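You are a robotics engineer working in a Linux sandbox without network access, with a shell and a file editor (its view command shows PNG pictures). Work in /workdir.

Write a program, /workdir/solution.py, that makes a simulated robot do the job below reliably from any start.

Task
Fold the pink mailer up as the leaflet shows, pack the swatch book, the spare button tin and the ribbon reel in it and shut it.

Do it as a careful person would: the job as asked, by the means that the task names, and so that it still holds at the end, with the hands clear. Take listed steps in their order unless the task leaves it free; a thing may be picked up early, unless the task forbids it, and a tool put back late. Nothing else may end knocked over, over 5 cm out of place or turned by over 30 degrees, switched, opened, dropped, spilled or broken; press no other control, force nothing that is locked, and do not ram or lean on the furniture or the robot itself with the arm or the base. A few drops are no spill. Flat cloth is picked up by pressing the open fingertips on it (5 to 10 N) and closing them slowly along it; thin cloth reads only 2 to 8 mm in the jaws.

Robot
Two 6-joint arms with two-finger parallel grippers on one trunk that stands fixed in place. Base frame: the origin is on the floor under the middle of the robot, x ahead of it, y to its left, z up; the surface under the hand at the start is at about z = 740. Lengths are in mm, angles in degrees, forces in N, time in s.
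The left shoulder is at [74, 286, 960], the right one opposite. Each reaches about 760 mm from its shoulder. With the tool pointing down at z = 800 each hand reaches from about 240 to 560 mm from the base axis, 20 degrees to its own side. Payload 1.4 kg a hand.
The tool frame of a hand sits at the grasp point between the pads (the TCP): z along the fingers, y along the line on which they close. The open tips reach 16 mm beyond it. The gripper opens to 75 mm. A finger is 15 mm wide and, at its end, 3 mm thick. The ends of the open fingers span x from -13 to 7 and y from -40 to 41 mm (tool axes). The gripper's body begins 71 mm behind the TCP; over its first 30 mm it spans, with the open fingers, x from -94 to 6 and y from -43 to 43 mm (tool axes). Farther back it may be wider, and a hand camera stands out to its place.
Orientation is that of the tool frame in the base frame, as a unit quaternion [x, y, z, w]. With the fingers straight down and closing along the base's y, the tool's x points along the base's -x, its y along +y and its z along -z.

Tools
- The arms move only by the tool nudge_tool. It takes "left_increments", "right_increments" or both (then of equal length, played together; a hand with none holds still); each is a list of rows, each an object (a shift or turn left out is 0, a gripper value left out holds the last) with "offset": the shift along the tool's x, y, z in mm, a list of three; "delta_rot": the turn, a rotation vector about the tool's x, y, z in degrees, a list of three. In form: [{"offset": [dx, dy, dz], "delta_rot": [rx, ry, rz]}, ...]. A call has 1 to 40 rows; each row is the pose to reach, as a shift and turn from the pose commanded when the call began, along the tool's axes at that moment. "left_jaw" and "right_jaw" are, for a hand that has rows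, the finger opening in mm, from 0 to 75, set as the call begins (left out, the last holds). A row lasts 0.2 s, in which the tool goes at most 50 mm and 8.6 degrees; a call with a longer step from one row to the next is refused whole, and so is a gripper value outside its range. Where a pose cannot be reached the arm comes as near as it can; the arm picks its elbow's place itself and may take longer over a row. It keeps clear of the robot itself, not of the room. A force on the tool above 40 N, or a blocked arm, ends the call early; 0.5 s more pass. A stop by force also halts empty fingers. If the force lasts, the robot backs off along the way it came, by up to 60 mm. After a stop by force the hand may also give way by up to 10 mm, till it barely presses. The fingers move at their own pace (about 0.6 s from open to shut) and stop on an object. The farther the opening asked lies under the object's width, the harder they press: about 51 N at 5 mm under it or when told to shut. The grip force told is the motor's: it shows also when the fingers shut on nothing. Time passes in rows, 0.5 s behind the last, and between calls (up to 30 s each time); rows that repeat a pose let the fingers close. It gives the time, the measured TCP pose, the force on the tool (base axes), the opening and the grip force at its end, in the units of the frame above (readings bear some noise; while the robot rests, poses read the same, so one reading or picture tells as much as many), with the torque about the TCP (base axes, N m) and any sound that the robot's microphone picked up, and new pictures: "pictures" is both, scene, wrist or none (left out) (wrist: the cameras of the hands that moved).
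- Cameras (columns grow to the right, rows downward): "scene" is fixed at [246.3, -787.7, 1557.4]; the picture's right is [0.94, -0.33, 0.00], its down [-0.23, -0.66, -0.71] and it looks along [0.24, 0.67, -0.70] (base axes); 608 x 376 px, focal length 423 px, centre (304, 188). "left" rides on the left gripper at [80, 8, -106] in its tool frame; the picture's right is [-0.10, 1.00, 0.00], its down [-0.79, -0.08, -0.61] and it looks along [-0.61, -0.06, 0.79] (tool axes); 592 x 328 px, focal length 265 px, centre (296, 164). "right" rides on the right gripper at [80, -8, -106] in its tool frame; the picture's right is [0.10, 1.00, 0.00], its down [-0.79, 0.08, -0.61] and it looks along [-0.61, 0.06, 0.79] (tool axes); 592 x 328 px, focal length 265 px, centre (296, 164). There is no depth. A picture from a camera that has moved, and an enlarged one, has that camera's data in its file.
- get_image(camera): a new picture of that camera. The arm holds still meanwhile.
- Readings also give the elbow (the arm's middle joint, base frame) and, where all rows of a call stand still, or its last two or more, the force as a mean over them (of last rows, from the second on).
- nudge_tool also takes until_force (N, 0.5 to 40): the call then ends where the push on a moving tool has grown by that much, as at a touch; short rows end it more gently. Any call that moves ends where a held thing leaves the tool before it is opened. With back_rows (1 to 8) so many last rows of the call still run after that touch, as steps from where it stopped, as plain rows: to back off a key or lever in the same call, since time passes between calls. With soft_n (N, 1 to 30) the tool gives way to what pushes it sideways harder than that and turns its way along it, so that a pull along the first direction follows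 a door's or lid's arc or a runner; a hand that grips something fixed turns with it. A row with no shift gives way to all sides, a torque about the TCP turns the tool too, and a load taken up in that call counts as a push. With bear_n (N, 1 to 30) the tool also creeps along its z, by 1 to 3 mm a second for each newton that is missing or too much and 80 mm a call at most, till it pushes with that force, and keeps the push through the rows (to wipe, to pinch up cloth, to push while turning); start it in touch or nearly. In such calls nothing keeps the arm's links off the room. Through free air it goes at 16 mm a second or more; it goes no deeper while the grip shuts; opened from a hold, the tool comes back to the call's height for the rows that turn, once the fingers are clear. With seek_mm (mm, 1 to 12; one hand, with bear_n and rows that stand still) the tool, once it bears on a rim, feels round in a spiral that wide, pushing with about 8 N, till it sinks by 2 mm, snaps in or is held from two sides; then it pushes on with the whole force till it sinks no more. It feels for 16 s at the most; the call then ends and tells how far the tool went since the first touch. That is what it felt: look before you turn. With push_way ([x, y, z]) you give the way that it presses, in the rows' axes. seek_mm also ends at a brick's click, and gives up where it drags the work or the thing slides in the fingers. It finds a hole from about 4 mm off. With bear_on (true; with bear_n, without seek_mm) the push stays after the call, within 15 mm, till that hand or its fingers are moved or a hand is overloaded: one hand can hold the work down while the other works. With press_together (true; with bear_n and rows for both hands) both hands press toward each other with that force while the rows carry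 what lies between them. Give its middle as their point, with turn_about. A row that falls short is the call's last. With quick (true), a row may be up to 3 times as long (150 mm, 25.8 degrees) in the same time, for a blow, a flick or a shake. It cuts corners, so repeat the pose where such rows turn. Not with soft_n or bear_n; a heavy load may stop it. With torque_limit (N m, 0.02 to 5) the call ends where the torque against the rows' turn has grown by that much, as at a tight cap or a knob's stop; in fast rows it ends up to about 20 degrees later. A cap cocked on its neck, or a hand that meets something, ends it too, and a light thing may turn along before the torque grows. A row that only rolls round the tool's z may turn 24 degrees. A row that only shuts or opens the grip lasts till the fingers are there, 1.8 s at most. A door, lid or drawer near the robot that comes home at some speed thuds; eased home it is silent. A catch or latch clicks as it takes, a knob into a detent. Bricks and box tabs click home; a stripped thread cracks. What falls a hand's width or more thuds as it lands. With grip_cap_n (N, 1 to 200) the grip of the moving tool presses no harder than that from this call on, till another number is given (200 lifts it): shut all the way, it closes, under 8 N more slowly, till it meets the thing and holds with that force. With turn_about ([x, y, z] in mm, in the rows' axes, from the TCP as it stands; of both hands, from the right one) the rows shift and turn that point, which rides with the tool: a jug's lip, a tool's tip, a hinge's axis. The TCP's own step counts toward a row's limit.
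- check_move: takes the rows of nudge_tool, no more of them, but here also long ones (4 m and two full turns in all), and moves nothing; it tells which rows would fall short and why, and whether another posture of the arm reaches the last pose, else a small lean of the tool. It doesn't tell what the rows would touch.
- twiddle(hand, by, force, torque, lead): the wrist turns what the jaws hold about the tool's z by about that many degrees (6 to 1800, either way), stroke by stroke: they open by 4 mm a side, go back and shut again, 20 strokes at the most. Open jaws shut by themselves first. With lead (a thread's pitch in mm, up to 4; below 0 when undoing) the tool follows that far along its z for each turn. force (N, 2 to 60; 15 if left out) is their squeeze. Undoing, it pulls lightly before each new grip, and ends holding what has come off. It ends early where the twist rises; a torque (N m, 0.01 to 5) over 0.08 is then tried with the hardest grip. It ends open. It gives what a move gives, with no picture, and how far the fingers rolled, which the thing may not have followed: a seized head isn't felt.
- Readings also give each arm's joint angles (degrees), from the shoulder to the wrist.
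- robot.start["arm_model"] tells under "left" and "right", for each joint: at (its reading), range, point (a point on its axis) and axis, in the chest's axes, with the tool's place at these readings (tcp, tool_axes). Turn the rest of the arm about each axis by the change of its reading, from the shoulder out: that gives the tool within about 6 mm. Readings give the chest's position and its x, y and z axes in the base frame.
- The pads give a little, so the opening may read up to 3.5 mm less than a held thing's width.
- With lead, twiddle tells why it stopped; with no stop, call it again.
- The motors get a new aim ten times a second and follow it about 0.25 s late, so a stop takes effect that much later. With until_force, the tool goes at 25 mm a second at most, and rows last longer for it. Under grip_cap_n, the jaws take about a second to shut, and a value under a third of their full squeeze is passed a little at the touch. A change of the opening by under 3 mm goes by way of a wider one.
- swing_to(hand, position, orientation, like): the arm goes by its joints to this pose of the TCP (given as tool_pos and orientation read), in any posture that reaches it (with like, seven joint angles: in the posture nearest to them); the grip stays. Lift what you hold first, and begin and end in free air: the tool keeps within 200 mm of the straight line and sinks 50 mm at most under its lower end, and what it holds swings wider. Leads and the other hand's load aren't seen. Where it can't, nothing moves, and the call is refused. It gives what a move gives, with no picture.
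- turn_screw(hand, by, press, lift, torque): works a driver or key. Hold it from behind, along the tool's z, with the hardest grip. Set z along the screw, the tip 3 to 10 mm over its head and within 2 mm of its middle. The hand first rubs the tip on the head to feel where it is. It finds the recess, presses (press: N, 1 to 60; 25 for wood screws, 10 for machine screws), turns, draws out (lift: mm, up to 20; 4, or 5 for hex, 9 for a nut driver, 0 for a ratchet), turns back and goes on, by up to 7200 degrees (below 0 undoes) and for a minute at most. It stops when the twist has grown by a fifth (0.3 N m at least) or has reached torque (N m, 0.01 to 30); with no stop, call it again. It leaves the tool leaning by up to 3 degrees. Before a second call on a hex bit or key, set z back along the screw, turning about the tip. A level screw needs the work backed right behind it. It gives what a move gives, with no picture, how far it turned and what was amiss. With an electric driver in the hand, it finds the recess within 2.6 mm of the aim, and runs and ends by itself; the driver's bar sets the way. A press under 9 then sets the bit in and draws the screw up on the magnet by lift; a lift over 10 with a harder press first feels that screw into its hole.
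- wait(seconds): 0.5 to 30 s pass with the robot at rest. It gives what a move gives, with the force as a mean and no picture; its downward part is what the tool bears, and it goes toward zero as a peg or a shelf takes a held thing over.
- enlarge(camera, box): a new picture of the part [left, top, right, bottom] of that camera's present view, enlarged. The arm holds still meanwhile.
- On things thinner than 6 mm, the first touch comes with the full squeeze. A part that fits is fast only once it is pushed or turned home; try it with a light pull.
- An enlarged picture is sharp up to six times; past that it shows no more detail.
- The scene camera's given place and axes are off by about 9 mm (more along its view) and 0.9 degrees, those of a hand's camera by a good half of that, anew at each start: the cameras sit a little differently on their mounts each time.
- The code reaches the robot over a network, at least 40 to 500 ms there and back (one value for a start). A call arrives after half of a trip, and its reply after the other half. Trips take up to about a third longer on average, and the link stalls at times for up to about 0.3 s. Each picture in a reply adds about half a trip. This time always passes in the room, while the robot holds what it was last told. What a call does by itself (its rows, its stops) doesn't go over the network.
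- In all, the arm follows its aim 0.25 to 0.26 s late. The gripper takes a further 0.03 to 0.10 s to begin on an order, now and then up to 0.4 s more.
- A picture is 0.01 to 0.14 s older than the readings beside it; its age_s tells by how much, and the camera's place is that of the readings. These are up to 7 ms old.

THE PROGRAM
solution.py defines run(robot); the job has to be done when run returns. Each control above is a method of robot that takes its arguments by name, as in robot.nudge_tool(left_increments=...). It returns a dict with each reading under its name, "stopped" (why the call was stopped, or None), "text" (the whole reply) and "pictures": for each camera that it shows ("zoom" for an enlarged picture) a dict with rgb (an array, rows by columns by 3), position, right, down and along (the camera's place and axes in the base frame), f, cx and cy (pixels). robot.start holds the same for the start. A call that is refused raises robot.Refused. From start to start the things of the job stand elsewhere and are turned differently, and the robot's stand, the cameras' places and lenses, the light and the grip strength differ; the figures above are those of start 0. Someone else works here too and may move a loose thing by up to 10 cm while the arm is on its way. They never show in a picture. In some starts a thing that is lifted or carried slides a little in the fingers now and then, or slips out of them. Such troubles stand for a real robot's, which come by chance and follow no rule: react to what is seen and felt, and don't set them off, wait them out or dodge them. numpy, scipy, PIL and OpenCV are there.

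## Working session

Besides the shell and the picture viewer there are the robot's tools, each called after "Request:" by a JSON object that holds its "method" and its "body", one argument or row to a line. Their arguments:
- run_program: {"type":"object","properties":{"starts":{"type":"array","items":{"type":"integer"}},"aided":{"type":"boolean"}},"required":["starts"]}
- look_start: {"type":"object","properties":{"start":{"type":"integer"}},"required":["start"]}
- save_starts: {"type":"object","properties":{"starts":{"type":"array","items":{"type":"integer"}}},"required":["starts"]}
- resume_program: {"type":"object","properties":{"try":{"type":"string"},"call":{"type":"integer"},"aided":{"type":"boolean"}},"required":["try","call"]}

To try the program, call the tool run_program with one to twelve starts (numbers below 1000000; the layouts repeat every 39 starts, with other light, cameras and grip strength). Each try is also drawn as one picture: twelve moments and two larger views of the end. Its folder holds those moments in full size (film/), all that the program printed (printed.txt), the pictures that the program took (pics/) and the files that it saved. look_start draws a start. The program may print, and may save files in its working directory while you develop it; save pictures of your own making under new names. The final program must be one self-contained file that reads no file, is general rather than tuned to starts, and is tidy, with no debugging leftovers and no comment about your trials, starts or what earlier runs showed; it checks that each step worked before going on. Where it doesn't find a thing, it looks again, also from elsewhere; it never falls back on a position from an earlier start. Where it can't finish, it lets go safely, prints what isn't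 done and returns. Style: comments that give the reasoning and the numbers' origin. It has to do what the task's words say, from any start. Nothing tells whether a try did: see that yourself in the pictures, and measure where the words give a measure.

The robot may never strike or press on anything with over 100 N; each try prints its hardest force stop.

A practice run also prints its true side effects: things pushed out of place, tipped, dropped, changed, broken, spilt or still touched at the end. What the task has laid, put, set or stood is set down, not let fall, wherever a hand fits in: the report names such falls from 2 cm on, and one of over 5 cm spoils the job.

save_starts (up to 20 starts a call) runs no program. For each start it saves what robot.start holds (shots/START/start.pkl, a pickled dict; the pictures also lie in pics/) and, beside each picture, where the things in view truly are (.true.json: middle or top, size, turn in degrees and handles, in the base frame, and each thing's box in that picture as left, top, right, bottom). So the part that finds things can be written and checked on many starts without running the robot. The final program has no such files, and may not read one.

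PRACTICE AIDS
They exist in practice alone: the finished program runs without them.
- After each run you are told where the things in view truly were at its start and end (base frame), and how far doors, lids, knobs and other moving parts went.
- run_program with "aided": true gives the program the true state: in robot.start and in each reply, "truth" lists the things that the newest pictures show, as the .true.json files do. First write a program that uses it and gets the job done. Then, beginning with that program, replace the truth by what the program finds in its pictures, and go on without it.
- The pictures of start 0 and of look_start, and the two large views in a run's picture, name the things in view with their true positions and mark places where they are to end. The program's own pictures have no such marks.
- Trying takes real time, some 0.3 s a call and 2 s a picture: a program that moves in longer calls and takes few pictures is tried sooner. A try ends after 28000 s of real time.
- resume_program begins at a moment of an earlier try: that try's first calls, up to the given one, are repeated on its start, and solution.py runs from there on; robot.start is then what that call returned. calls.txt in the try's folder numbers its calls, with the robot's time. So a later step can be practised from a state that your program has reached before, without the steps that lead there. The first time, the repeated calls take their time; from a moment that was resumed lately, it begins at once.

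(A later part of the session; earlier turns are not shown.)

```bash
cd /workdir; cat src/a_geom.py src/b_arm.py src/c_motion.py src/d_blank.py
```

```text
import contextlib
import copy
import math
import re

import cv2
import numpy as np
from scipy.spatial.transform import Rotation

# ---------------------------------------------------------------- geometry helpers

EX, EY, EZ = np.eye(3)


def rot(vector):
    """Rotation matrix of a rotation vector in degrees."""
    return cv2.Rodrigues(np.radians(np.asarray(vector, float)))[0]


def rotvec(matrix):
    return np.degrees(Rotation.from_matrix(matrix[:3, :3]).as_rotvec())


def pose(matrix=None, origin=(0, 0, 0)):
    out = np.eye(4)
    if matrix is not None:
        out[:3, :3] = matrix
    out[:3, 3] = origin
    return out


def inverse(frame):
    return pose(frame[:3, :3].T, -frame[:3, :3].T @ frame[:3, 3])


def apply(frame, points):
    return np.asarray(points, float) @ frame[:3, :3].T + frame[:3, 3]


def shifted(frame, shift):
    return pose(frame[:3, :3], frame[:3, 3] + shift)


def turn_about(point, vector):
    matrix = rot(vector)
    return pose(matrix, point - matrix @ point)


def unit(vector):
    vector = np.asarray(vector, float)
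    return vector / np.linalg.norm(vector, axis=-1, keepdims=True)


def wrap(angle):
    return (angle + 180) % 360 - 180


def sind(angle):
    return math.sin(math.radians(angle))


def cosd(angle):
    return math.cos(math.radians(angle))


def between(first, second, share):
    step = rotvec(first[:3, :3].T @ second[:3, :3])
    return pose(first[:3, :3] @ rot(share * step), first[:3, 3] + share * (second[:3, 3] - first[:3, 3]))


def distance(first, second):
    """How far two poses lie apart: (mm, degrees)."""
    return (np.linalg.norm(first[:3, 3] - second[:3, 3]),
            np.linalg.norm(rotvec(first[:3, :3].T @ second[:3, :3])))


ALL_ROUND = unit([way for way in np.mgrid[-1:2, -1:2, -1:2].reshape(3, -1).T if way.any()])


class Trouble(Exception):
    """A step did not work."""


class Stopped(Trouble):
    """The robot ended a move because the hand met something."""


# ---------------------------------------------------------------- arm model

# Link lengths and joint ranges are those of robot.start["arm_model"].
SIDES = {"left": 1, "right": -1}
JOINT_RANGE = np.array([[-148, 173], [-88, 118], [22, 175], [-88, 88], [2, 178], [-118, 118.]])
UPPER_ARM, FOREARM, FOREARM_RISE, WRIST, HAND, HAND_OFFSET = 264, 245, 60, 74, 166.3, 44
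TOOL_AT_ZERO = np.array([[0, 0, 1.], [0, 1, 0], [-1, 0, 0]])
DOWN = np.diag([-1., 1, -1])
TIP = 16                                    # the fingertips reach this far beyond the TCP
# Degrees by which friction keeps each joint behind its aim, and the joints' stiffness in N mm a degree.
FRICTION_LAG = np.array([0.25, 0.6, 0.55, 0.35, 0.42, 0.42])
STIFFNESS = np.radians([80e3, 80e3, 80e3, 10e3, 10e3, 10e3])
# One sigma of what is unknown of an arm: joint zeros (deg), camera mount (deg, mm), sag (deg a N m),
# play under gravity (deg), link lengths (mm), stand (deg, mm), play behind the last motion (deg).
ARM_SIGMA = np.r_[0.7, 0.8, 1.2, 4, 2, 4, [0.5] * 3, [3.5] * 3, 0.07, 0.2, 0.5, 0.8, 0.06, 0.1, 0.15, 0.15,
                  [2] * 3, 0.4, 0.6, 0.2, 12, 6, 3, [0.06] * 6]
PLAY = np.array([0.15, 0.05, 0.02, 0.05, 0.1, 0.1])
# The stand that carries the arms, with the margin that the robot keeps from it (found with check_move).
STAND_X, STAND_Z = 160, 860
OWN_ARM = 80                                # the camera stays this far from the middle of its own shoulder and upper arm
WALL = 540                                  # until the table's ends have been seen, the hands stay this near its middle
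# Balls (tool x, y, z, radius) that cover the camera, the gripper's body and the wrist.
HAND_BALLS = np.array([[87, 0, -115, 24], [-75, 30, -80, 20], [-75, -30, -80, 20], [-15, 30, -80, 20],
                       [-15, -30, -80, 20], [-44, 0, -115, 38], [-44, 0, -166, 48]])


def chain(side, q, stretch=(0, 0, 0)):
    """Tool pose, and a point on and the direction of each joint's axis."""
    foot = np.array([60, 300. * side, 960])
    turned = rot([0, 0, -side * q[0]])
    shoulder = foot + 20 * turned[:, 0]
    across = turned[:, 1]
    elbow = shoulder + turned @ rot([0, q[1], 0]) @ [0, 0, UPPER_ARM + stretch[0]]
    wrist = elbow + turned @ rot([0, q[1] + q[2] - 90, 0]) @ [FOREARM + stretch[1], 0, FOREARM_RISE]
    pitched = turned @ rot([0, q[1] + q[2] + q[3] - 90, 0])
    knuckle = wrist + (WRIST + stretch[2]) * pitched[:, 0]
    hand = pitched @ rot([0, 0, side * (q[4] - 90)]) @ rot([-side * q[5], 0, 0])
    tool = pose(hand @ TOOL_AT_ZERO, knuckle + hand @ [HAND, 0, -HAND_OFFSET])
    return (tool, np.array([foot, shoulder, elbow, wrist, knuckle, knuckle]),
            np.array([-side * EZ, across, across, across, side * pitched[:, 2], -side * hand[:, 0]]))


def joints_for(side, tool):
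    """Joint angles for a tool pose (elbow up), and the room left to the nearest limit (below 0: out of reach)."""
    knuckle = tool[:3, 3] - HAND * tool[:3, 2] - HAND_OFFSET * tool[:3, 0] - [60, 300 * side, 960]
    azimuth = math.atan2(knuckle[1], knuckle[0])
    hand = rot([0, 0, -math.degrees(azimuth)]) @ tool[:3, :3] @ TOOL_AT_ZERO.T
    yaw = math.asin(max(-1, min(1, hand[1, 0])))
    pitch = (math.atan2(-hand[2, 0], hand[0, 0]) + math.pi / 2) % (2 * math.pi) - math.pi / 2
    roll = math.atan2(-hand[1, 2], hand[1, 1])
    out = math.hypot(knuckle[0], knuckle[1]) - 20 - WRIST * math.cos(pitch)
    up = knuckle[2] + WRIST * math.sin(pitch)
    reach, lower = math.hypot(out, up), math.hypot(FOREARM, FOREARM_RISE)
    bend = math.acos(max(-1, min(1, (reach ** 2 - UPPER_ARM ** 2 - lower ** 2) / (2 * UPPER_ARM * lower))))
    shoulder = math.atan2(out, up) - math.atan2(lower * math.sin(bend), UPPER_ARM + lower * math.cos(bend))
    elbow = bend + math.atan2(FOREARM_RISE, FOREARM)
    q = np.degrees([-side * azimuth, shoulder, elbow, pitch - shoulder - elbow + math.pi / 2,
                    math.pi / 2 + side * yaw, -side * roll])
    room = min((q - JOINT_RANGE[:, 0]).min(), (JOINT_RANGE[:, 1] - q).min())
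    return q, room - max(0, reach - UPPER_ARM - lower)


def gravity_torque(side, q):
    """Rough torque of the links' weight on each joint in N m; only its course with the posture matters."""
    tool, at, axes = chain(side, q)
    centres = np.array([(at[1] + at[2]) / 2, (at[2] + at[3]) / 2, (at[3] + at[4]) / 2,
                        at[4] + 20 * tool[:3, 2], at[4] + 80 * tool[:3, 2]])
    weights = 9.81e-3 * np.array([1.5, 1.0, 0.45, 0.4, 0.7])
    levers = np.array([weights[j - 1:] @ (centres[j - 1:] - at[j]) for j in range(1, 5)])
    return axes[1:5, 1] * levers[:, 0] - axes[1:5, 0] * levers[:, 1]


def true_pose(side, q, errors, way=0, load=None):
    """Where the tool really is at the motor angles q, if the arm has these errors (see ARM_SIGMA)."""
    load = gravity_torque(side, q) if load is None else load
    real = q + errors[:6] + (errors[29:35] - PLAY) * way
    real[1:5] += errors[12:16] * load + errors[16:20] * np.tanh(load / 0.15)
    stand = shifted(turn_about(np.array([60, 300. * side, 960]), errors[23:26]), errors[26:29])
    return stand @ chain(side, real, errors[20:23])[0]


def camera_mount(side, errors):
    """The hand camera (x right, y down, z along) in the tool frame: the stated mount plus its error."""
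    along = unit([-0.609, -0.060 * side, 0.791])
    right = unit([-0.098 * side, 0.995, 0])
    stated = pose(np.c_[right, np.cross(along, right), along], [79.6, 7.8 * side, -106])
    return stated @ pose(rot(errors[6:9]), errors[9:12])


def hand_pose(tip, yaw=0, lean=(0, 0), finger=(0, 0)):
    """Tool pose that has the point `finger` (tool x, y) of the fingers' end at `tip`.

    At yaw 0 the camera is on the -x side; lean is the way (x, y) and the angle by which the wrist leans over.
    """
    axes = rot([-lean[1], lean[0], 0]) @ rot([0, 0, yaw]) @ DOWN
    return pose(axes, np.asarray(tip, float) - axes @ [finger[0], finger[1], TIP])


class Arm:
    """One arm: what it was told, what it reads, and the errors that turn readings into true poses."""

    def __init__(self, name, reading):
        self.name, self.side, self.end = name, SIDES[name], name[0].upper()
        self.errors = np.zeros(len(ARM_SIGMA))
        self.gains = np.ones(3)             # what takes the colour cast out of its camera's pictures
        self.read(reading)
        self.aim = self.q.copy()            # the joint angles of the commanded pose
        self.goal = self.q.copy()           # the same without the lead that makes up for friction
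        self.way = np.zeros(6)              # the way each joint went last
        self.push = np.zeros(3)             # the force with which the fingertips are meant to push
        self.jaw = self.opening
        self.wall = WALL                    # how far to its own side the furniture begins
        self.anchor, self.weight = None, 0  # the pose in which it holds the mailer down, and the force
        self.load = None                    # the thing that it carries

    def read(self, reading):
        stated = pose(Rotation.from_quat(reading[self.name + "_orientation"]).as_matrix(),
                      reading[self.name + "_tool_pos"])
        self.q = joints_for(self.side, stated)[0]
        self.opening = reading[self.name + "_opening"]
        self.joints = list(reading[self.name + "_joint angles"])

    def pose_at(self, q):
        return true_pose(self.side, q, self.errors)

    @property
    def pose(self):
        return true_pose(self.side, self.q, self.errors, self.way)

    @property
    def tip(self):
        return apply(self.pose, [0, 0, TIP])

    @property
    def target(self):
        return self.pose_at(self.goal - self.give(self.goal - self.give(self.goal, self.push), self.push))

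    def solve(self, tool):
        """Motor angles that truly bring the tool to this pose, and their room."""
        stated = tool
        for _ in range(3):
            stated = stated @ inverse(self.pose_at(joints_for(self.side, stated)[0])) @ tool
        return joints_for(self.side, stated)

    def room(self, tool, push=(0, 0, 0)):
        """How much room a pose leaves: degrees to the joints' ends, or half the mm to the robot and the furniture."""
        q, room = self.solve(tool)
        q = q + self.give(q, push)
        stated, at, axes = chain(self.side, q)
        room = min(room, (q - JOINT_RANGE[:, 0]).min(), (JOINT_RANGE[:, 1] - q).min())
        # Two more balls cover the wrist's motors, one of which stands out by 90 mm.
        motors, radii = [at[3], at[4] + 60 * self.side * axes[4]], np.r_[HAND_BALLS[:, 3], 45, 42]
        for frame in (tool, stated):
            x, y, z = np.r_[apply(frame, HAND_BALLS[:, :3]), motors].T
            gaps = np.minimum(np.hypot(np.maximum(x - STAND_X, 0), np.maximum(z - STAND_Z, 0)), self.wall - self.side * y)
            room = min(room, (gaps - radii).min() / 2)
        own = np.linspace([at[0] - 80 * EZ, at[1]], [at[0], at[2]], 6).reshape(-1, 3)
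        return min(room, (np.linalg.norm(own - apply(stated, HAND_BALLS[0, :3]), axis=1).min() - OWN_ARM) / 2)

    def within_reach(self, tool):
        """Motor angles for this pose, or if the joints end before it, for one turned a little about the fingertips."""
        q, room = self.solve(tool)
        if room > 1:
            return q
        tip = apply(tool, [0, 0, TIP])
        for angle in range(2, 25, 2):
            turned = max((turn_about(tip, angle * axis) @ tool for axis in ALL_ROUND), key=self.room)
            if self.room(turned) > 1:
                return self.solve(turned)[0]
        raise Trouble(f"the {self.name} hand cannot reach {np.round(tip)}")

    def give(self, q, force):
        """By how many degrees the soft joints give when the fingertips push with this force."""
        tool, at, axes = chain(self.side, q)
        return np.cross(axes, apply(tool, [0, 0, TIP]) - at) @ force / STIFFNESS

    def softness(self, q):
        """The matrix that turns a force on the fingertips into the mm by which they give."""
        tool, at, axes = chain(self.side, q)
        levers = np.cross(axes, apply(tool, [0, 0, TIP]) - at)
        return np.radians(levers.T / STIFFNESS) @ levers

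    def force(self):
        """The force with which the fingertips push, from how far the joints stand off their aim."""
        tool, at, axes = chain(self.side, self.q)
        levers = np.radians(np.cross(axes, apply(tool, [0, 0, TIP]) - at))
        scale = np.radians(1) * STIFFNESS
        return np.linalg.lstsq(levers / (scale * FRICTION_LAG)[:, None], (self.goal - self.q) / FRICTION_LAG,
                               rcond=None)[0]


# ---------------------------------------------------------------- moving

class Robot:
    """Both arms, moved along paths of true poses."""

    def __init__(self, robot):
        self.robot = robot
        self.arms = {name: Arm(name, robot.start) for name in SIDES}
        self.left, self.right = self.arms["left"], self.arms["right"]
        self.clicks = 0                     # of tabs that went home
        self.locked = set()                 # the ends (R, L) whose walls are locked
        self.box, self.angles = None, {}    # the mailer's frame and its hinges' angles, as far as they are known

    def other(self, arm):
        return self.left if arm is self.right else self.right

    def call(self, tool, **arguments):
        reply = getattr(self.robot, tool)(**arguments)
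        if "left_tool_pos" in reply:
            for arm in self.arms.values():
                arm.read(reply)
        self.clicks += reply.get("heard", "").count("click")
        return reply

    def line(self, arm, stations, step=25, turn=6, push=(0, 0, 0)):
        """Joint angles for rows along straight lines through these poses, while the push grows to `push`.

        A station is a pose, or a pose with a push of its own.
        """
        rows, last = [], arm.target
        for station in stations:
            goal, force = station if isinstance(station, tuple) else (station, push)
            force = np.asarray(force, float)
            far, angle = distance(last, goal)
            q = arm.solve(goal)[0]
            far += distance(chain(arm.side, q + arm.give(q, force - arm.push))[0], chain(arm.side, q)[0])[0]
            count = max(1, math.ceil(max(far / step, angle / turn) - 1e-3))
            for share in np.arange(1, count + 1) / count:
                q = arm.within_reach(between(last, goal, share))
                rows.append(q + arm.give(q, arm.push + share * (force - arm.push)))
            last, arm.push = goal, force
        return rows

    def lead(self, rows):
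        """For each arm rows of (goal, aim, way): the aim is ahead of the goal by each joint's friction lag."""
        led, parts = {}, 1
        for arm, path in rows.items():
            states = [(arm.goal, arm.aim, arm.way)]
            for q in path:
                way = np.clip(states[-1][2] + (q - states[-1][0]) / 0.15, -1, 1)
                states.append((q, q + FRICTION_LAG * way, way))
            tools = [chain(arm.side, aim)[0] for _, aim, _ in states]
            # A row may go 50 mm and 8.6 degrees; longer ones are split.
            parts = np.maximum(parts, np.ceil((np.array(list(map(distance, tools, tools[1:]))) / [47, 8.2]).max(1)))
            led[arm] = np.array(states)
        return {arm: [row for k, count in enumerate(parts) for row in np.linspace(*states[k:k + 2], int(count) + 1)[1:]]
                for arm, states in led.items()}

    def play(self, rows, jaws=None, rest=0, **options):
        """Send rows of joint angles, {arm: rows}."""
        jaws = jaws or {}
        rows = {**{arm: [arm.goal] for arm in jaws}, **rows}
        count = max(map(len, rows.values())) + rest
        rows = self.lead({arm: path + path[-1:] * (count - len(path)) for arm, path in rows.items()})
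        moving, resumed = list(rows), 0
        while any(rows.values()):
            arguments = dict(options)
            for arm, path in rows.items():
                back, steps = inverse(chain(arm.side, arm.aim)[0]), []
                for arm.goal, arm.aim, arm.way in path[:40]:
                    step = back @ chain(arm.side, arm.aim)[0]
                    steps.append({"offset": step[:3, 3].tolist(), "delta_rot": rotvec(step).tolist()})
                arguments[arm.name + "_increments"] = steps
                if arm in jaws:
                    arm.jaw = arguments[arm.name + "_jaw"] = float(jaws[arm])
            reply = self.call("nudge_tool", **arguments)
            stop = reply["stopped"] or next((key for key in reply if "out of reach" in key), None)
            if not stop:
                rows = {arm: path[40:] for arm, path in rows.items()}
                continue
            row = re.search(r"row (\d+)", stop)
            done = int(row.group(1)) - 1 if row else 0
            rows = {arm: [goal for goal, _, _ in rows[arm][min(done, len(rows[arm]) - 1):]] if arm in rows
                    else [arm.goal] for arm in self.arms.values()}
            for arm in rows:
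                self.take_stock(arm)
            resumed += 1
            # Card that snaps away from the fingers reads as a lost hold, and it may jolt the hand that stands still.
            # Neither is a reason to give up the move: the caller checks what came of it.
            harmless = "held thing left" in stop or any(f"({arm.name} hand)" in stop for arm in rows if arm not in moving)
            if not harmless or resumed > 4:
                for arm in rows:
                    arm.push = np.zeros(3)
                raise Stopped("a move ended early: " + stop)
            count = max(map(len, rows.values()))
            rows = self.lead({arm: list(np.linspace(arm.q, path[0], 5)[1:]) + path + path[-1:] * (count - len(path))
                              for arm, path in rows.items()})

    def take_stock(self, arm):
        """A stop changes the commanded poses of both arms by an unknown amount. An absolute order makes it known."""
        arm.aim, arm.goal, arm.way = arm.q.copy(), arm.q.copy(), np.zeros(6)
        tool = chain(arm.side, arm.aim)[0]
        with contextlib.suppress(self.robot.Refused):
            self.call("swing_to", hand=arm.name, position=tool[:3, 3].tolist(), like=arm.joints,
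                      orientation=Rotation.from_matrix(tool[:3, :3]).as_quat().tolist())

    def move(self, arm, *stations, step=25, turn=6, jaw=None, rest=0, push=(0, 0, 0), **options):
        self.play({arm: self.line(arm, stations, step, turn, push)}, None if jaw is None else {arm: jaw}, rest, **options)

    def grip(self, arm, jaw, **options):
        self.play({}, {arm: jaw}, rest=3, **options)

    def swing(self, arm, goal, jaw=None, rest=0):
        """Go to a pose by the shortest way of the joints."""
        q, far = arm.within_reach(goal), distance(arm.target, goal)
        count = int(max(np.abs(q - arm.goal).max() / 4.5, far[0] / 30, far[1] / 6)) + 1
        self.play({arm: [arm.goal + (q - arm.goal) * (k + 1) / count for k in range(count)]},
                  None if jaw is None else {arm: jaw}, rest)

    def press_on(self, arm, goal, limit, slack=1.5, tries=3):
        """Push harder, up to `limit` N, until the soft arm has really brought the fingertips to this pose."""
        for _ in range(tries):
            short = apply(goal, [0, 0, TIP]) - arm.tip
            if np.linalg.norm(short) < slack:
                return True
            push = arm.push + np.linalg.solve(arm.softness(arm.q), short)
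            self.move(arm, goal, step=5, push=push * min(1, limit / np.linalg.norm(push)))
        return np.linalg.norm(apply(goal, [0, 0, TIP]) - arm.tip) < slack

    def retreat(self, arm, goals):
        """Go to the first of these poses that leaves room enough, or as far toward it as the robot allows."""
        with contextlib.suppress(Stopped):
            self.move(arm, max(goals, key=lambda goal: min(arm.room(goal), 2)))

    def rise(self, arm, height):
        """Straight up, or as near to that as the arm reaches, till the fingertips are this high over the table."""
        target = arm.target
        up = max(0, TABLE + height - apply(target, [0, 0, TIP])[2])
        home = unit(([60, 300 * arm.side, 0] - target[:3, 3]) * [1, 1, 0])
        self.retreat(arm, [shifted(target, up * (EZ + slope * home)) for slope in (0, 0.2, -0.2, 0.5, -0.5, 1)])

    def back_off(self, arm):
        """After a stop: let go of any card, and draw the fingers out along their own line."""
        if 1 < arm.opening < 15:
            self.grip(arm, arm.opening + 15)
        self.retreat(arm, [arm.target @ pose(origin=(0, 0, -far)) for far in (70, 45, 20)])

    def park(self, arm):
        self.swing(arm, hand_pose([330, 400 * arm.side, 930], -35 * arm.side))


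# ---------------------------------------------------------------- the mailer

# The mailer's frame: origin in the middle of the floor's card, x to the right wall, y to the lid, z up.
# All measures are those of the die-cut blank, in mm.
TABLE = 740
CARD = 2.8
HALF_X, HALF_Y, HEIGHT = 93.2, 56.5, 73


class Panel:
    def __init__(self, parent, pivot, axis, outline):
        self.parent = parent
        self.pivot, self.axis = np.array([*pivot, 0.]), np.array([*axis, 0.])
        self.outline = np.array(outline, float)     # counter-clockwise, as it lies in the flat blank


def make_panels():
    def mirrored(half):
        return half + [(-x, y) for x, y in half[::-1]]

    panels = {
        "floor": Panel(None, (0, 0), (0, 0), mirrored([(93.2, -56.5), (93.2, 56.5)])),
        "front": Panel("floor", (0, -56.5), (-1, 0),
                       mirrored([(0.1, -118.3), (7.8, -121.5), (11, -129.3), (90.7, -129.3), (90.7, -56.5)])),
        "back": Panel("floor", (0, 56.5), (1, 0), mirrored([(90.6, 56.5), (90.6, 129.6)])),
        "lid": Panel("back", (0, 129.6), (1, 0), mirrored([(83, 129.6), (83, 239.2)])),
        "tuck": Panel("lid", (0, 239.2), (1, 0), mirrored(
            [(77.7, 239.2), (77.7, 283.5), (76, 291.8), (71.3, 299), (64.2, 303.9), (55.8, 305.6)])),
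    }
    ear = [(90, 59.8), (138.9, 59.8), (142.9, 63.8), (142.9, 111.5), (117.5, 125.7), (90, 127.4)]
    for end, sign in (("R", 1), ("L", -1)):
        for name, parent, outline in (
                ("back ear", "back", ear),
                ("front ear", "front", [(x, -y) for x, y in ear[::-1]]),
                ("outer", "floor", [(93.2, -56.3), (98.2, -57.9), (166.4, -57.9), (166.4, 57.9), (98.2, 57.9),
                                    (93.2, 56.3)]),
                ("top", "outer " + end, [(166.4, -53.9), (173.2, -53.9), (173.2, 53.9), (166.4, 53.9)]),
                ("inner", "top " + end, [(173.2, -53.9), (245, -50.6), (245, 50.6), (173.2, 53.9)]),
                ("wing", "lid", [(82, 132.2), (92.3, 133.6), (103.4, 137.6), (115.9, 145.4), (132.5, 161.1),
                                 (146.4, 178.5), (146.4, 210), (82, 232.8)])):
            panels[f"{name} {end}"] = Panel(parent, (sign * outline[0][0], 0), (0, -sign),
                                            [(sign * x, y) for x, y in outline][::sign])
    return panels


PANELS = make_panels()
HINGES = [name for name in PANELS if name != "floor"]


def panel_frames(angles):
    """For each panel the map from its place in the flat blank to its place when folded by these angles."""
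    frames = {"floor": np.eye(4)}
    for name in HINGES:
        panel = PANELS[name]
        frames[name] = frames[panel.parent] @ turn_about(panel.pivot, panel.axis * angles.get(name, 0))
    return frames


def box_pose(x, y, yaw):
    return pose(rot([0, 0, yaw]), [x, y, TABLE + CARD / 2])
```

```bash
cd /workdir; cat src/e1_vision.py src/e2_calibrate.py
```

```text
# ---------------------------------------------------------------- pictures

CELL = 4                                    # mm of the table in one cell of a view from above
GRID = np.stack(np.meshgrid(np.arange(100., 900, CELL), np.arange(-660., 720, CELL), TABLE, indexing="ij"), -1)[:, :, 0]


WOOD = np.array([174, 140, 102.])           # the table's colour in a picture that has no colour cast


def pinkness(rgb):
    """About 0.11 on the card and 0 on wood or anything grey."""
    return (rgb[..., 0] + rgb[..., 2] - 2 * rgb[..., 1]) / (rgb.sum(-1) + 30)


def blueness(rgb):
    """About -0.14 on the wood and 0 on the card, also where the red channel is burnt out."""
    return (rgb[..., 2] - rgb[..., 1]) / (rgb[..., 2] + rgb[..., 1] + 20)


class View:
    """A picture, and the camera's pose by the present knowledge of the arm's errors."""

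    def __init__(self, picture, arm=None):
        self.rgb = picture["rgb"].astype(np.float32)
        self.focal, self.centre = picture["f"], np.array([picture["cx"], picture["cy"]]) - 0.5
        self.camera = pose(np.c_[picture["right"], picture["down"], picture["along"]], picture["position"])
        self.arm, self.classes = arm, None
        self.open = np.ones(self.rgb.shape[:2], np.float32)         # 1 where the own hand is not in the way
        if arm:
            self.q, self.way = arm.q.copy(), arm.way.copy()
            self.update()
            self.mask_hand(arm.opening / 2)
            self.balance(arm.gains)

    def balance(self, gains):
        """Take a colour cast out. Where red is burnt out it is guessed from green, between the wood's and the card's."""
        burnt = self.rgb[..., 0] > 250
        self.rgb = self.rgb * np.float32(gains)
        self.rgb[..., 0] = np.maximum(self.rgb[..., 0], 1.3 * burnt * self.rgb[..., 1])
        self.rgb = np.minimum(self.rgb, 255)

    def update(self):
        self.hand = true_pose(self.arm.side, self.q, self.arm.errors, self.way)
        self.camera = self.hand @ camera_mount(self.arm.side, self.arm.errors)

    def mask_hand(self, half):
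        """Each finger is a wedge that is 24 mm thick and 86 mm wide where it meets the gripper's body."""
        hulls = [[(x, sign * (half + y), z) for z, back, thick in ((TIP + 4, -9, 7), (-68, -84, 30))
                  for x in (back, 10) for y in (-4, thick)] for sign in (1, -1)]
        hulls.append([(x, y, z) for x in (-94, 8) for y in (-50, 50) for z in (-62, -95)])
        for hull in hulls:
            corners = self.project(apply(self.hand, hull))
            cv2.fillConvexPoly(self.open, cv2.convexHull(np.round(corners).astype(np.int32)), 0)

    def project(self, points):
        local = apply(inverse(self.camera), points)
        return np.where(local[..., 2:] > 1, local[..., :2] / np.maximum(local[..., 2:], 1) * self.focal + self.centre, -99)

    def sample(self, image, points):
        """An image's values at a table of points in the room; 0 outside the picture."""
        return cv2.remap(image, self.project(points).astype(np.float32), None, cv2.INTER_LINEAR)

    def evidence(self):
        """For each pixel 1 on card, -1 on wood and 0 on anything else."""
        rgb = cv2.blur(self.rgb, (3, 3))
        pink, blue, lit = pinkness(rgb), blueness(rgb), rgb[..., 1] > 45
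        card = lit & (pink < 0.24) & ((pink > 0.06) | (pink > 0.02) & (blue > -0.04) & (rgb[..., 1] > 190))
        wood = lit & (pink < 0.045) & (blue < -0.07)
        return self.open * (card.astype(np.float32) - wood)


def colour_gains(views):
    """The factors for red, green and blue that give the table its own colour in these pictures of one camera."""
    zone = GRID[40:115, 60:270]
    rgb = np.concatenate([view.sample(view.rgb * view.open[..., None], zone).reshape(-1, 3) for view in views])
    wood = rgb[(blueness(rgb) < -0.08) & (rgb[:, 1] > 70) & (rgb[:, 0] < 245)]
    return WOOD / WOOD[1] / np.median(wood / wood[:, 1:2], axis=0) if len(wood) > 300 else np.ones(3)


# ---------------------------------------------------------------- finding the mailer in pictures

def draw_blank(scale, size, yaw=0):
    """The flat blank with each panel's number (from 1), at `scale` mm a cell, its origin in the middle."""
    image = np.zeros((2 * size + 1, 2 * size + 1), np.uint8)
    for number, panel in enumerate(PANELS.values(), 1):
        corners = panel.outline @ rot([0, 0, yaw])[:2, :2].T / scale + size
        cv2.fillPoly(image, [np.round(corners[:, ::-1] * 16).astype(np.int32)], number, shift=4)
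    return image


PANEL_MAP = draw_blank(0.5, 640)


def panel_at(points):
    cells = np.clip(np.round(points[..., :2] * 2) + 640, 0, 1280).astype(int)
    return PANEL_MAP[cells[..., 0], cells[..., 1]]


def make_rim(step=4):
    """Points on all panels' outlines: panel number, place, outward direction, and the panel beyond (0: none)."""
    rim = []
    for number, panel in enumerate(PANELS.values(), 1):
        for start, end in zip(panel.outline, np.roll(panel.outline, -1, axis=0)):
            count = int(np.linalg.norm(end - start) / step)
            way = unit(end - start)
            rim += [(number, *(start + (end - start) * (k + 0.5) / count), 0, way[1], -way[0], 0) for k in range(count)]
    rim = np.array(rim)
    return rim[:, 0].astype(int), rim[:, 1:4], rim[:, 4:], panel_at(rim[:, 1:4] + rim[:, 4:]).astype(int)


RIM_PANEL, RIM, RIM_OUT, RIM_NEXT = make_rim()
RIM_CUT = RIM_NEXT == 0
OUTLINE = RIM[RIM_CUT & (panel_at(RIM + 7 * RIM_OUT) == 0)]


def carried_by(hinge):
    """Which points of the rim turn with this hinge."""
    def hangs_on(name):
        return name is not None and (name == hinge or hangs_on(PANELS[name].parent))

    return np.array([False] + [hangs_on(name) for name in PANELS])[RIM_PANEL]


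CARRIED = {name: carried_by(name) for name in HINGES}


def match_blank(views, yaws=range(-180, 180, 5)):
    """Where the flat blank fits best into these views of the table, and the share of it that they bear out."""
    seen = np.array([view.sample(view.evidence(), GRID) for view in views])
    size, best = 90, (-1, None)
    evidence = np.pad(seen.sum(0) / np.maximum(np.abs(seen).sum(0), 1), size)
    for yaw in yaws:
        card = (draw_blank(CELL, size, yaw) > 0).astype(np.float32)
        pattern = 2 * card - cv2.dilate(card, np.ones((21, 21)))            # card inside, 40 mm of table round it
        _, score, _, (column, row) = cv2.minMaxLoc(cv2.matchTemplate(evidence, pattern, cv2.TM_CCORR))
        if score / np.abs(pattern).sum() > best[0]:
            best = score / np.abs(pattern).sum(), box_pose(*GRID[row, column, :2], yaw)
    return best[1], best[0]


def card_depth(frames, eye, points):
    """How far along each line from the eye (0) through a point (1) the first card lies; inf if there is none."""
    depth = np.full(points.shape[:-1], np.inf)
    for number, frame in enumerate(frames, 1):
        start = (eye - frame[:3, 3]) @ frame[:3, :3]
        rays = (points - eye) @ frame[:3, :3]
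        share = -start[2] / np.where(rays[..., 2] == 0, 1e-9, rays[..., 2])
        hit = (share > 0) & (share < depth) & (panel_at(start + share[..., None] * rays) == number)
        depth[hit] = share[hit]
    return depth


def placed_panels(box, angles):
    return np.array([box @ frame for frame in panel_frames(angles).values()])


def rim_seen(view, frames, index=slice(None)):
    """Points of the rim on the faces that look to the camera: place, outward direction as seen, mm a pixel, and the
    step from the card's middle to that face."""
    eye, own = view.camera[:3, 3], frames[RIM_PANEL[index] - 1]
    points = np.einsum("nij,nj->ni", own[:, :3, :3], RIM[index]) + own[:, :3, 3]
    outward, normal = np.einsum("nij,nj->ni", own[:, :3, :3], RIM_OUT[index]), own[:, :3, 2]
    face = normal * np.sign(((eye - points) * normal).sum(1))[:, None] * CARD / 2
    points += face
    across = unit(np.cross(np.cross(normal, outward), points - eye))
    across *= np.sign((across * outward).sum(1))[:, None]
    return points, across, np.linalg.norm(points - eye, axis=1)[:, None] / view.focal, (face, outward)


def trace_edges(view, pink, frames, reach):
    """Look for the pink faces' edges within `reach` pixels of where the model has them.

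    Gives the numbers of the rim's points that should show, their places, the direction of the search (scaled
    to pixels a mm), by how many pixels the edge lies farther out, and whether there was one.
    """
    eye = view.camera[:3, 3]
    points, across, pixel, (face, outward) = rim_seen(view, frames)
    cut_width = -2 * (face * across).sum(1) / pixel[:, 0]
    before, inside, outside, lower = card_depth(
        frames, eye, np.array([points, points - 3 * pixel * across, points + 5 * pixel * across,
                               points - 2 * face + 0.5 * outward]))
    # An edge shows against the room, or against more card if the grey corrugation of the cut lies between.
    shows = (before > 0.99) & (inside < np.inf) & ((outside == np.inf) | RIM_CUT & (cut_width > 1.5) & (lower > 1))
    shows &= view.sample(view.open, points[:, None] + (pixel * across)[:, None] * [[-4], [4]]).min(1) > 0.99
    index = np.flatnonzero(shows)
    if not len(index):
        return index, points[index], across[index], np.zeros(0), np.zeros(0, bool)
    steps = np.arange(-reach - 5, reach + 5.1, 0.5)
    line = points[index, None] + (pixel * across)[index, None] * steps[:, None]
    values, light = view.sample(pink, line), view.sample(view.rgb[..., 1] * view.open, line)
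    fall = values[:, 8:-12] - values[:, 12:-8]
    # What is dark right behind an edge is a hand in front of the card; what is dark before it is not card.
    lit = (light[:, 20:] > 0.35 * light[:, 6:-14]) & (light[:, 6:-14] > 40) & (values[:, 5:-15] > 0.035)
    rating = fall * lit * (1 - 0.3 * np.abs(steps[10:-10]) / reach)
    best, rows = 1 + rating[:, 1:-1].argmax(1), np.arange(len(index))
    early, peak, late = (fall[rows, best + k] for k in (-1, 0, 1))
    offset = steps[10 + best] + np.clip((late - early) / np.maximum(2 * peak - early - late, 1e-6) / 4, -0.25, 0.25)
    return index, points[index], (across / pixel)[index], offset, rating[rows, best] > 0.025


class Fit:
    """The mailer's place, some of its hinges and the cameras' poses, drawn onto the edges in the pictures.

    `loose` is how well the place (mm, deg), the cameras (deg, mm) and each hinge (deg) are known before.
    """

    def __init__(self, views, box, angles, loose, reaches):
        hinges = [name for name in loose if name in HINGES]
        sigma = np.r_[np.repeat(loose["box"], (2, 1)), [loose[name] for name in hinges],
                      np.tile(np.repeat(loose["camera"], 3), len(views))]
        first = 3 + len(hinges)
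        pinks, stated = [pinkness(view.rgb) for view in views], [view.camera for view in views]
        x = np.zeros(len(sigma))
        self.box, self.angles = box, dict(angles)
        for reach in reaches:
            frames = placed_panels(self.box, self.angles)
            named = dict(zip(PANELS, frames))
            blocks, traced = [], []
            for k, (view, pink) in enumerate(zip(views, pinks)):
                index, points, across, offset, found = trace_edges(view, pink, frames, reach)

                def turning(centre):
                    return np.radians(np.cross(points - centre, across))

                block = np.zeros((len(index), len(sigma)))
                block[:, :3] = np.c_[across[:, :2], turning(self.box[:3, 3])[:, 2]]
                for column, name in enumerate(hinges, 3):
                    frame, panel = named[name], PANELS[name]
                    block[:, column] = turning(apply(frame, panel.pivot)) @ frame[:3, :3] @ panel.axis * CARRIED[name][index]
                block[:, first + 6 * k:first + 6 * k + 6] = -np.c_[turning(view.camera[:3, 3]), across]
                blocks.append(block)
                traced.append((index, offset, found))
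            slopes = np.concatenate(blocks) * sigma
            index, offset, found = map(np.concatenate, zip(*traced))
            step = np.zeros(len(sigma))
            for width in (reach / 2, reach / 4, reach / 6):
                # Neighbouring points share their errors, so each counts as if it were off by 1.5 pixels.
                weight = found / (1 + ((offset - slopes @ step) / max(width, 0.7)) ** 2) / 1.5 ** 2
                information = slopes.T @ (slopes * weight[:, None]) + np.eye(len(sigma))
                step = np.linalg.solve(information, slopes.T @ (weight * offset) - x / sigma)
            x += step * sigma
            self.box = pose(rot([0, 0, x[2]]) @ box[:3, :3], box[:3, 3] + [x[0], x[1], 0])
            self.angles.update({name: angles.get(name, 0) + turn for name, turn in zip(hinges, x[3:])})
            for view, camera, change in zip(views, stated, x[first:].reshape(-1, 6)):
                view.camera = pose(rot(change[:3]) @ camera[:3, :3], camera[:3, 3] + change[3:])
        self.cameras = [view.camera for view in views]
        for view, camera in zip(views, stated):
            view.camera = camera
        self.covariance = np.linalg.inv(information) * np.outer(sigma, sigma)
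        self.doubt = dict(zip(["x", "y", "yaw"] + hinges, np.sqrt(np.diag(self.covariance))))
        self.index, self.met = index, found & (np.abs(offset - slopes @ step) < 1.2)
        self.share = self.met.sum() / max(len(index), 1)


# ---------------------------------------------------------------- learning the arms' errors

FINGER_ENDS = np.array([[5.4, -38.8, 15.6], [5.4, 38.8, 15.6]])     # the open fingers' corners that the camera sees
NEAR = 500                                  # until the table has been seen, the hands stay this near to the robot
UNMODELLED = np.diag(np.repeat([0.08, 0.4], 3) ** 2)                # of a camera's pose, in deg and mm


def find_finger_end(view, guess):
    """The upper end of the dark finger near this pixel, if it stands against something light."""
    column, row = np.round(guess).astype(int) - 22
    light = cv2.resize(view.rgb[row:row + 48, column:column + 44].mean(-1), None, fx=6, fy=6,
                       interpolation=cv2.INTER_CUBIC)
    if np.percentile(light[:36], 5) < 85:
        return None
    dark = light < (np.median(light[:60]) + np.percentile(light, 4)) / 2
    labels = cv2.connectedComponents(dark.astype(np.uint8))[1]
    if not labels[-1].any():
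        return None
    finger = labels == np.bincount(labels[-1][labels[-1] > 0]).argmax()
    top = finger.any(1).argmax()
    end = np.flatnonzero(finger[min(top + 9, len(finger) - 1)])
    if top < 10 or len(end) > 60:
        return None
    return np.array([column + (end.mean() + 0.5) / 6, row + top / 6]) - 0.5


def least_squares(misfit, sigma, rounds=6):
    """Gauss-Newton on unknowns that lie round 0 with these sigmas. `misfit` gives rows; a row far off counts less."""
    x = np.zeros(len(sigma))
    for turn in range(rounds):
        rows = misfit(x)
        slopes = np.array([(misfit(x + step) - rows).ravel() * 1e3 for step in np.diag(sigma * 1e-3)]).T
        weight = np.repeat(1 / (1 + (rows ** 2).mean(1) / (4 + 1e4 * 0.05 ** turn)), rows.shape[1])
        x -= sigma * np.linalg.solve(slopes.T @ (slopes * weight[:, None]) + np.eye(len(x)),
                                     slopes.T @ (weight * rows.ravel()) + x / sigma)
    return x


class Looker(Robot):
    def picture(self, arm):
        return View(self.call("get_image", camera=arm.name)["pictures"][arm.name], arm)

    def way_is_free(self, arm, tool):
        """Whether a swing to this pose stays near the robot and clear of it, and well above the table."""
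        q, room = arm.solve(tool)
        if room < 8:
            return False
        for share in np.linspace(1, 0.1, 10):
            hand = arm.pose_at(arm.goal + share * (q - arm.goal))
            balls = apply(hand, np.r_[HAND_BALLS[:, :3], [[0, -40, TIP], [0, 40, TIP]]])
            radii = np.r_[HAND_BALLS[:, 3], 0, 0]
            if (arm.room(hand) < 4 or (balls[:, 2] - radii).min() < TABLE + 50
                    or (balls[:, 0] + radii - (balls[:, 2] - TABLE) / 4).max() > NEAR):
                return False
        return True

    def survey(self, arm):
        """Pictures that together cover the hand's own side of the table. The hand ends parked."""
        for x, y, z, yaw, lean in ((370, 370, 960, -60, (0, 8)), (370, 220, 960, -70, (0, 0)), (340, 230, 950, 35, (-15, 0)),
                                   (370, 400, 940, -5, (-20, 0)), (290, 440, 940, 0, (0, 0)), (330, 400, 930, -35, (0, 0))):
            hand = hand_pose([x, y * arm.side, z], yaw * arm.side, (lean[0], lean[1] * arm.side))
            self.swing(arm, hand, jaw=75, rest=2)
            yield self.picture(arm)

    def tour(self, arm, count, seed=0):
        """Pictures of the flat blank from postures like those of the work: low, and leaning to the hand's side."""
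        chance, outline, views = np.random.default_rng(seed), apply(self.box, OUTLINE), []
        for attempt in range(20000):
            lean = chance.normal((-8, 14 * arm.side), 22)
            tool = hand_pose(chance.uniform((250, -90, 800), (500, 250, 910)) * [1, arm.side, 1],
                             arm.side * chance.uniform(-120, 60), lean)
            local = apply(inverse(tool @ camera_mount(arm.side, arm.errors)), outline)
            across, down = local[:, :2].T / np.maximum(local[:, 2], 1)
            # The picture reaches to 1.1 and 0.6 of the focal length; the fingers cover much of its lower half.
            shown = (np.abs(across) < 1.05) & (down > -0.56) & (down < np.where(np.abs(across) < 0.27, 0.4, 0.03))
            if np.linalg.norm(lean) < 55 and shown.mean() > 0.45 - attempt / 1e5 and self.way_is_free(arm, tool):
                self.swing(arm, tool, rest=2)
                views.append(self.picture(arm))
                if len(views) == count:
                    break
        self.rise(arm, 150)
        self.park(arm)
        return views

    def sight_blank(self, view):
        """The camera's pose against the flat blank, or None if the picture shows too little of it."""
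        box, _ = match_blank([view], rotvec(self.box)[2] + np.arange(-12, 13, 4))
        fit = Fit([view], box, {}, {"box": (1e-3, 1e-3), "camera": (4, 25)}, (24, 16, 10, 6, 4, 3, 3))
        if fit.met.sum() < 120 or fit.share < 0.75:
            return None
        scale = np.linalg.cholesky(np.linalg.inv(fit.covariance[3:, 3:] + UNMODELLED)).T
        return view, gravity_torque(view.arm.side, view.q), fit, scale

    def sight_all(self, views, sightings):
        """Try the views that gave no sighting yet, by what is now known of the arms. Counts each arm's sightings."""
        for view in views:
            view.update()
            if view not in sightings and (sighting := self.sight_blank(view)):
                sightings[view] = sighting
        return {arm: sum(view.arm is arm for view in sightings) for arm in self.arms.values()}

    def learn_errors(self, views):
        """A wrist may be off by more than the search for edges reaches, so the errors are learnt in two rounds."""
        sightings = {}
        for arm in self.arms.values():
            for pitch, roll in ((0, 0), (6, 0), (-6, 0), (0, 6), (0, -6)):
                arm.errors[3], arm.errors[5] = pitch, roll
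                if self.sight_all([view for view in views if view.arm is arm], sightings)[arm] >= 5:
                    break
        self.adjust(sightings.values())
        counts = self.sight_all(views, sightings)
        for seed in (1, 2):
            if min(counts.values()) < 10:
                views += self.tour(min(counts, key=counts.get), 8, seed)
                counts = self.sight_all(views, sightings)
        if min(counts.values()) < 6 or self.adjust(sightings.values()) > 2:
            raise Trouble("the arms' errors could not be learnt")
        for view in views:
            view.update()

    def adjust(self, sightings):
        """Fit both arms' errors and the blank's place to the sightings, and the cameras' mounts to the fingers.

        Gives the usual misfit that is left, in sigmas.
        """
        count, rough, ends, known = len(ARM_SIGMA), self.box, {}, {}
        for arm in self.arms.values():
            views = [view for view, *_ in sightings if view.arm is arm]
            found = [[find_finger_end(view, end) for end in view.project(apply(view.hand, FINGER_ENDS))]
                     for view in views]
            found = [pair for pair in found if all(end is not None for end in pair)]
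            if not found:
                raise Trouble(f"the {arm.name} camera did not see enough of the mailer to learn the arm's errors")
            ends[arm] = (np.median(found, axis=0) - views[0].centre) / views[0].focal, views[0].focal

        def unpack(x):
            box = shifted(rough @ pose(rot([0, 0, x[-1]])), [x[-3], x[-2], 0])
            return box, {self.left: x[:count], self.right: x[count:2 * count]}

        def rows_of(arm, errors, box):
            mount, rows = camera_mount(arm.side, errors), []
            for view, load, fit, scale in sightings:
                if view.arm is arm:
                    camera = fit.box @ inverse(box) @ true_pose(arm.side, view.q, errors, view.way, load) @ mount
                    seen = fit.cameras[0]
                    rows.append(scale @ np.r_[rotvec(seen[:3, :3] @ camera[:3, :3].T), seen[:3, 3] - camera[:3, 3]])
            local = apply(inverse(mount), FINGER_ENDS)
            # The fingers' ends are found to about 0.4 pixels.
            return rows + [np.r_[(local[:, :2] / local[:, 2:] - ends[arm][0]).ravel() * ends[arm][1] / 0.4, 0, 0]]

        def misfit(x):
            box, errors = unpack(x)
            keys = {arm: (arm, errors[arm].tobytes(), box.tobytes()) for arm in errors}
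            for arm, key in keys.items():
                if key not in known:
                    known[key] = rows_of(arm, errors[arm], box)
            return np.concatenate([known[key] for key in keys.values()])

        x = least_squares(misfit, np.r_[ARM_SIGMA, ARM_SIGMA, 30, 30, 5])
        self.box, errors = unpack(x)
        for arm in errors:
            arm.errors = errors[arm]
        self.misfit = misfit(x)  # DEV
        return np.median(np.abs(misfit(x)))

    def calibrate(self):
        """Find the blank, then use it as the target from which the arms' errors are learnt."""
        start = self.robot.start["pictures"]
        views = [View(start[name], arm) for name, arm in self.arms.items()]
        for arm in self.arms.values():
            self.park(arm)
        for arm in self.arms.values():
            views += self.survey(arm)
            own = [view for view in views if view.arm is arm]
            arm.gains = colour_gains(own)
            for view in own:
                view.balance(arm.gains)
        scene = View(start["scene"])
        scene.balance(colour_gains([scene]))
        self.box, share = match_blank(views + [scene])
        if share < 0.5:
            self.box = box_pose(400, 0, -90)
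            for arm in self.arms.values():
                views += self.tour(arm, 4)
            self.box, share = match_blank(views)
        if share < 0.5:
            raise Trouble("the mailer was not found")
        for arm in self.arms.values():
            views += self.tour(arm, 12)
        self.learn_errors(views)
        return views
```

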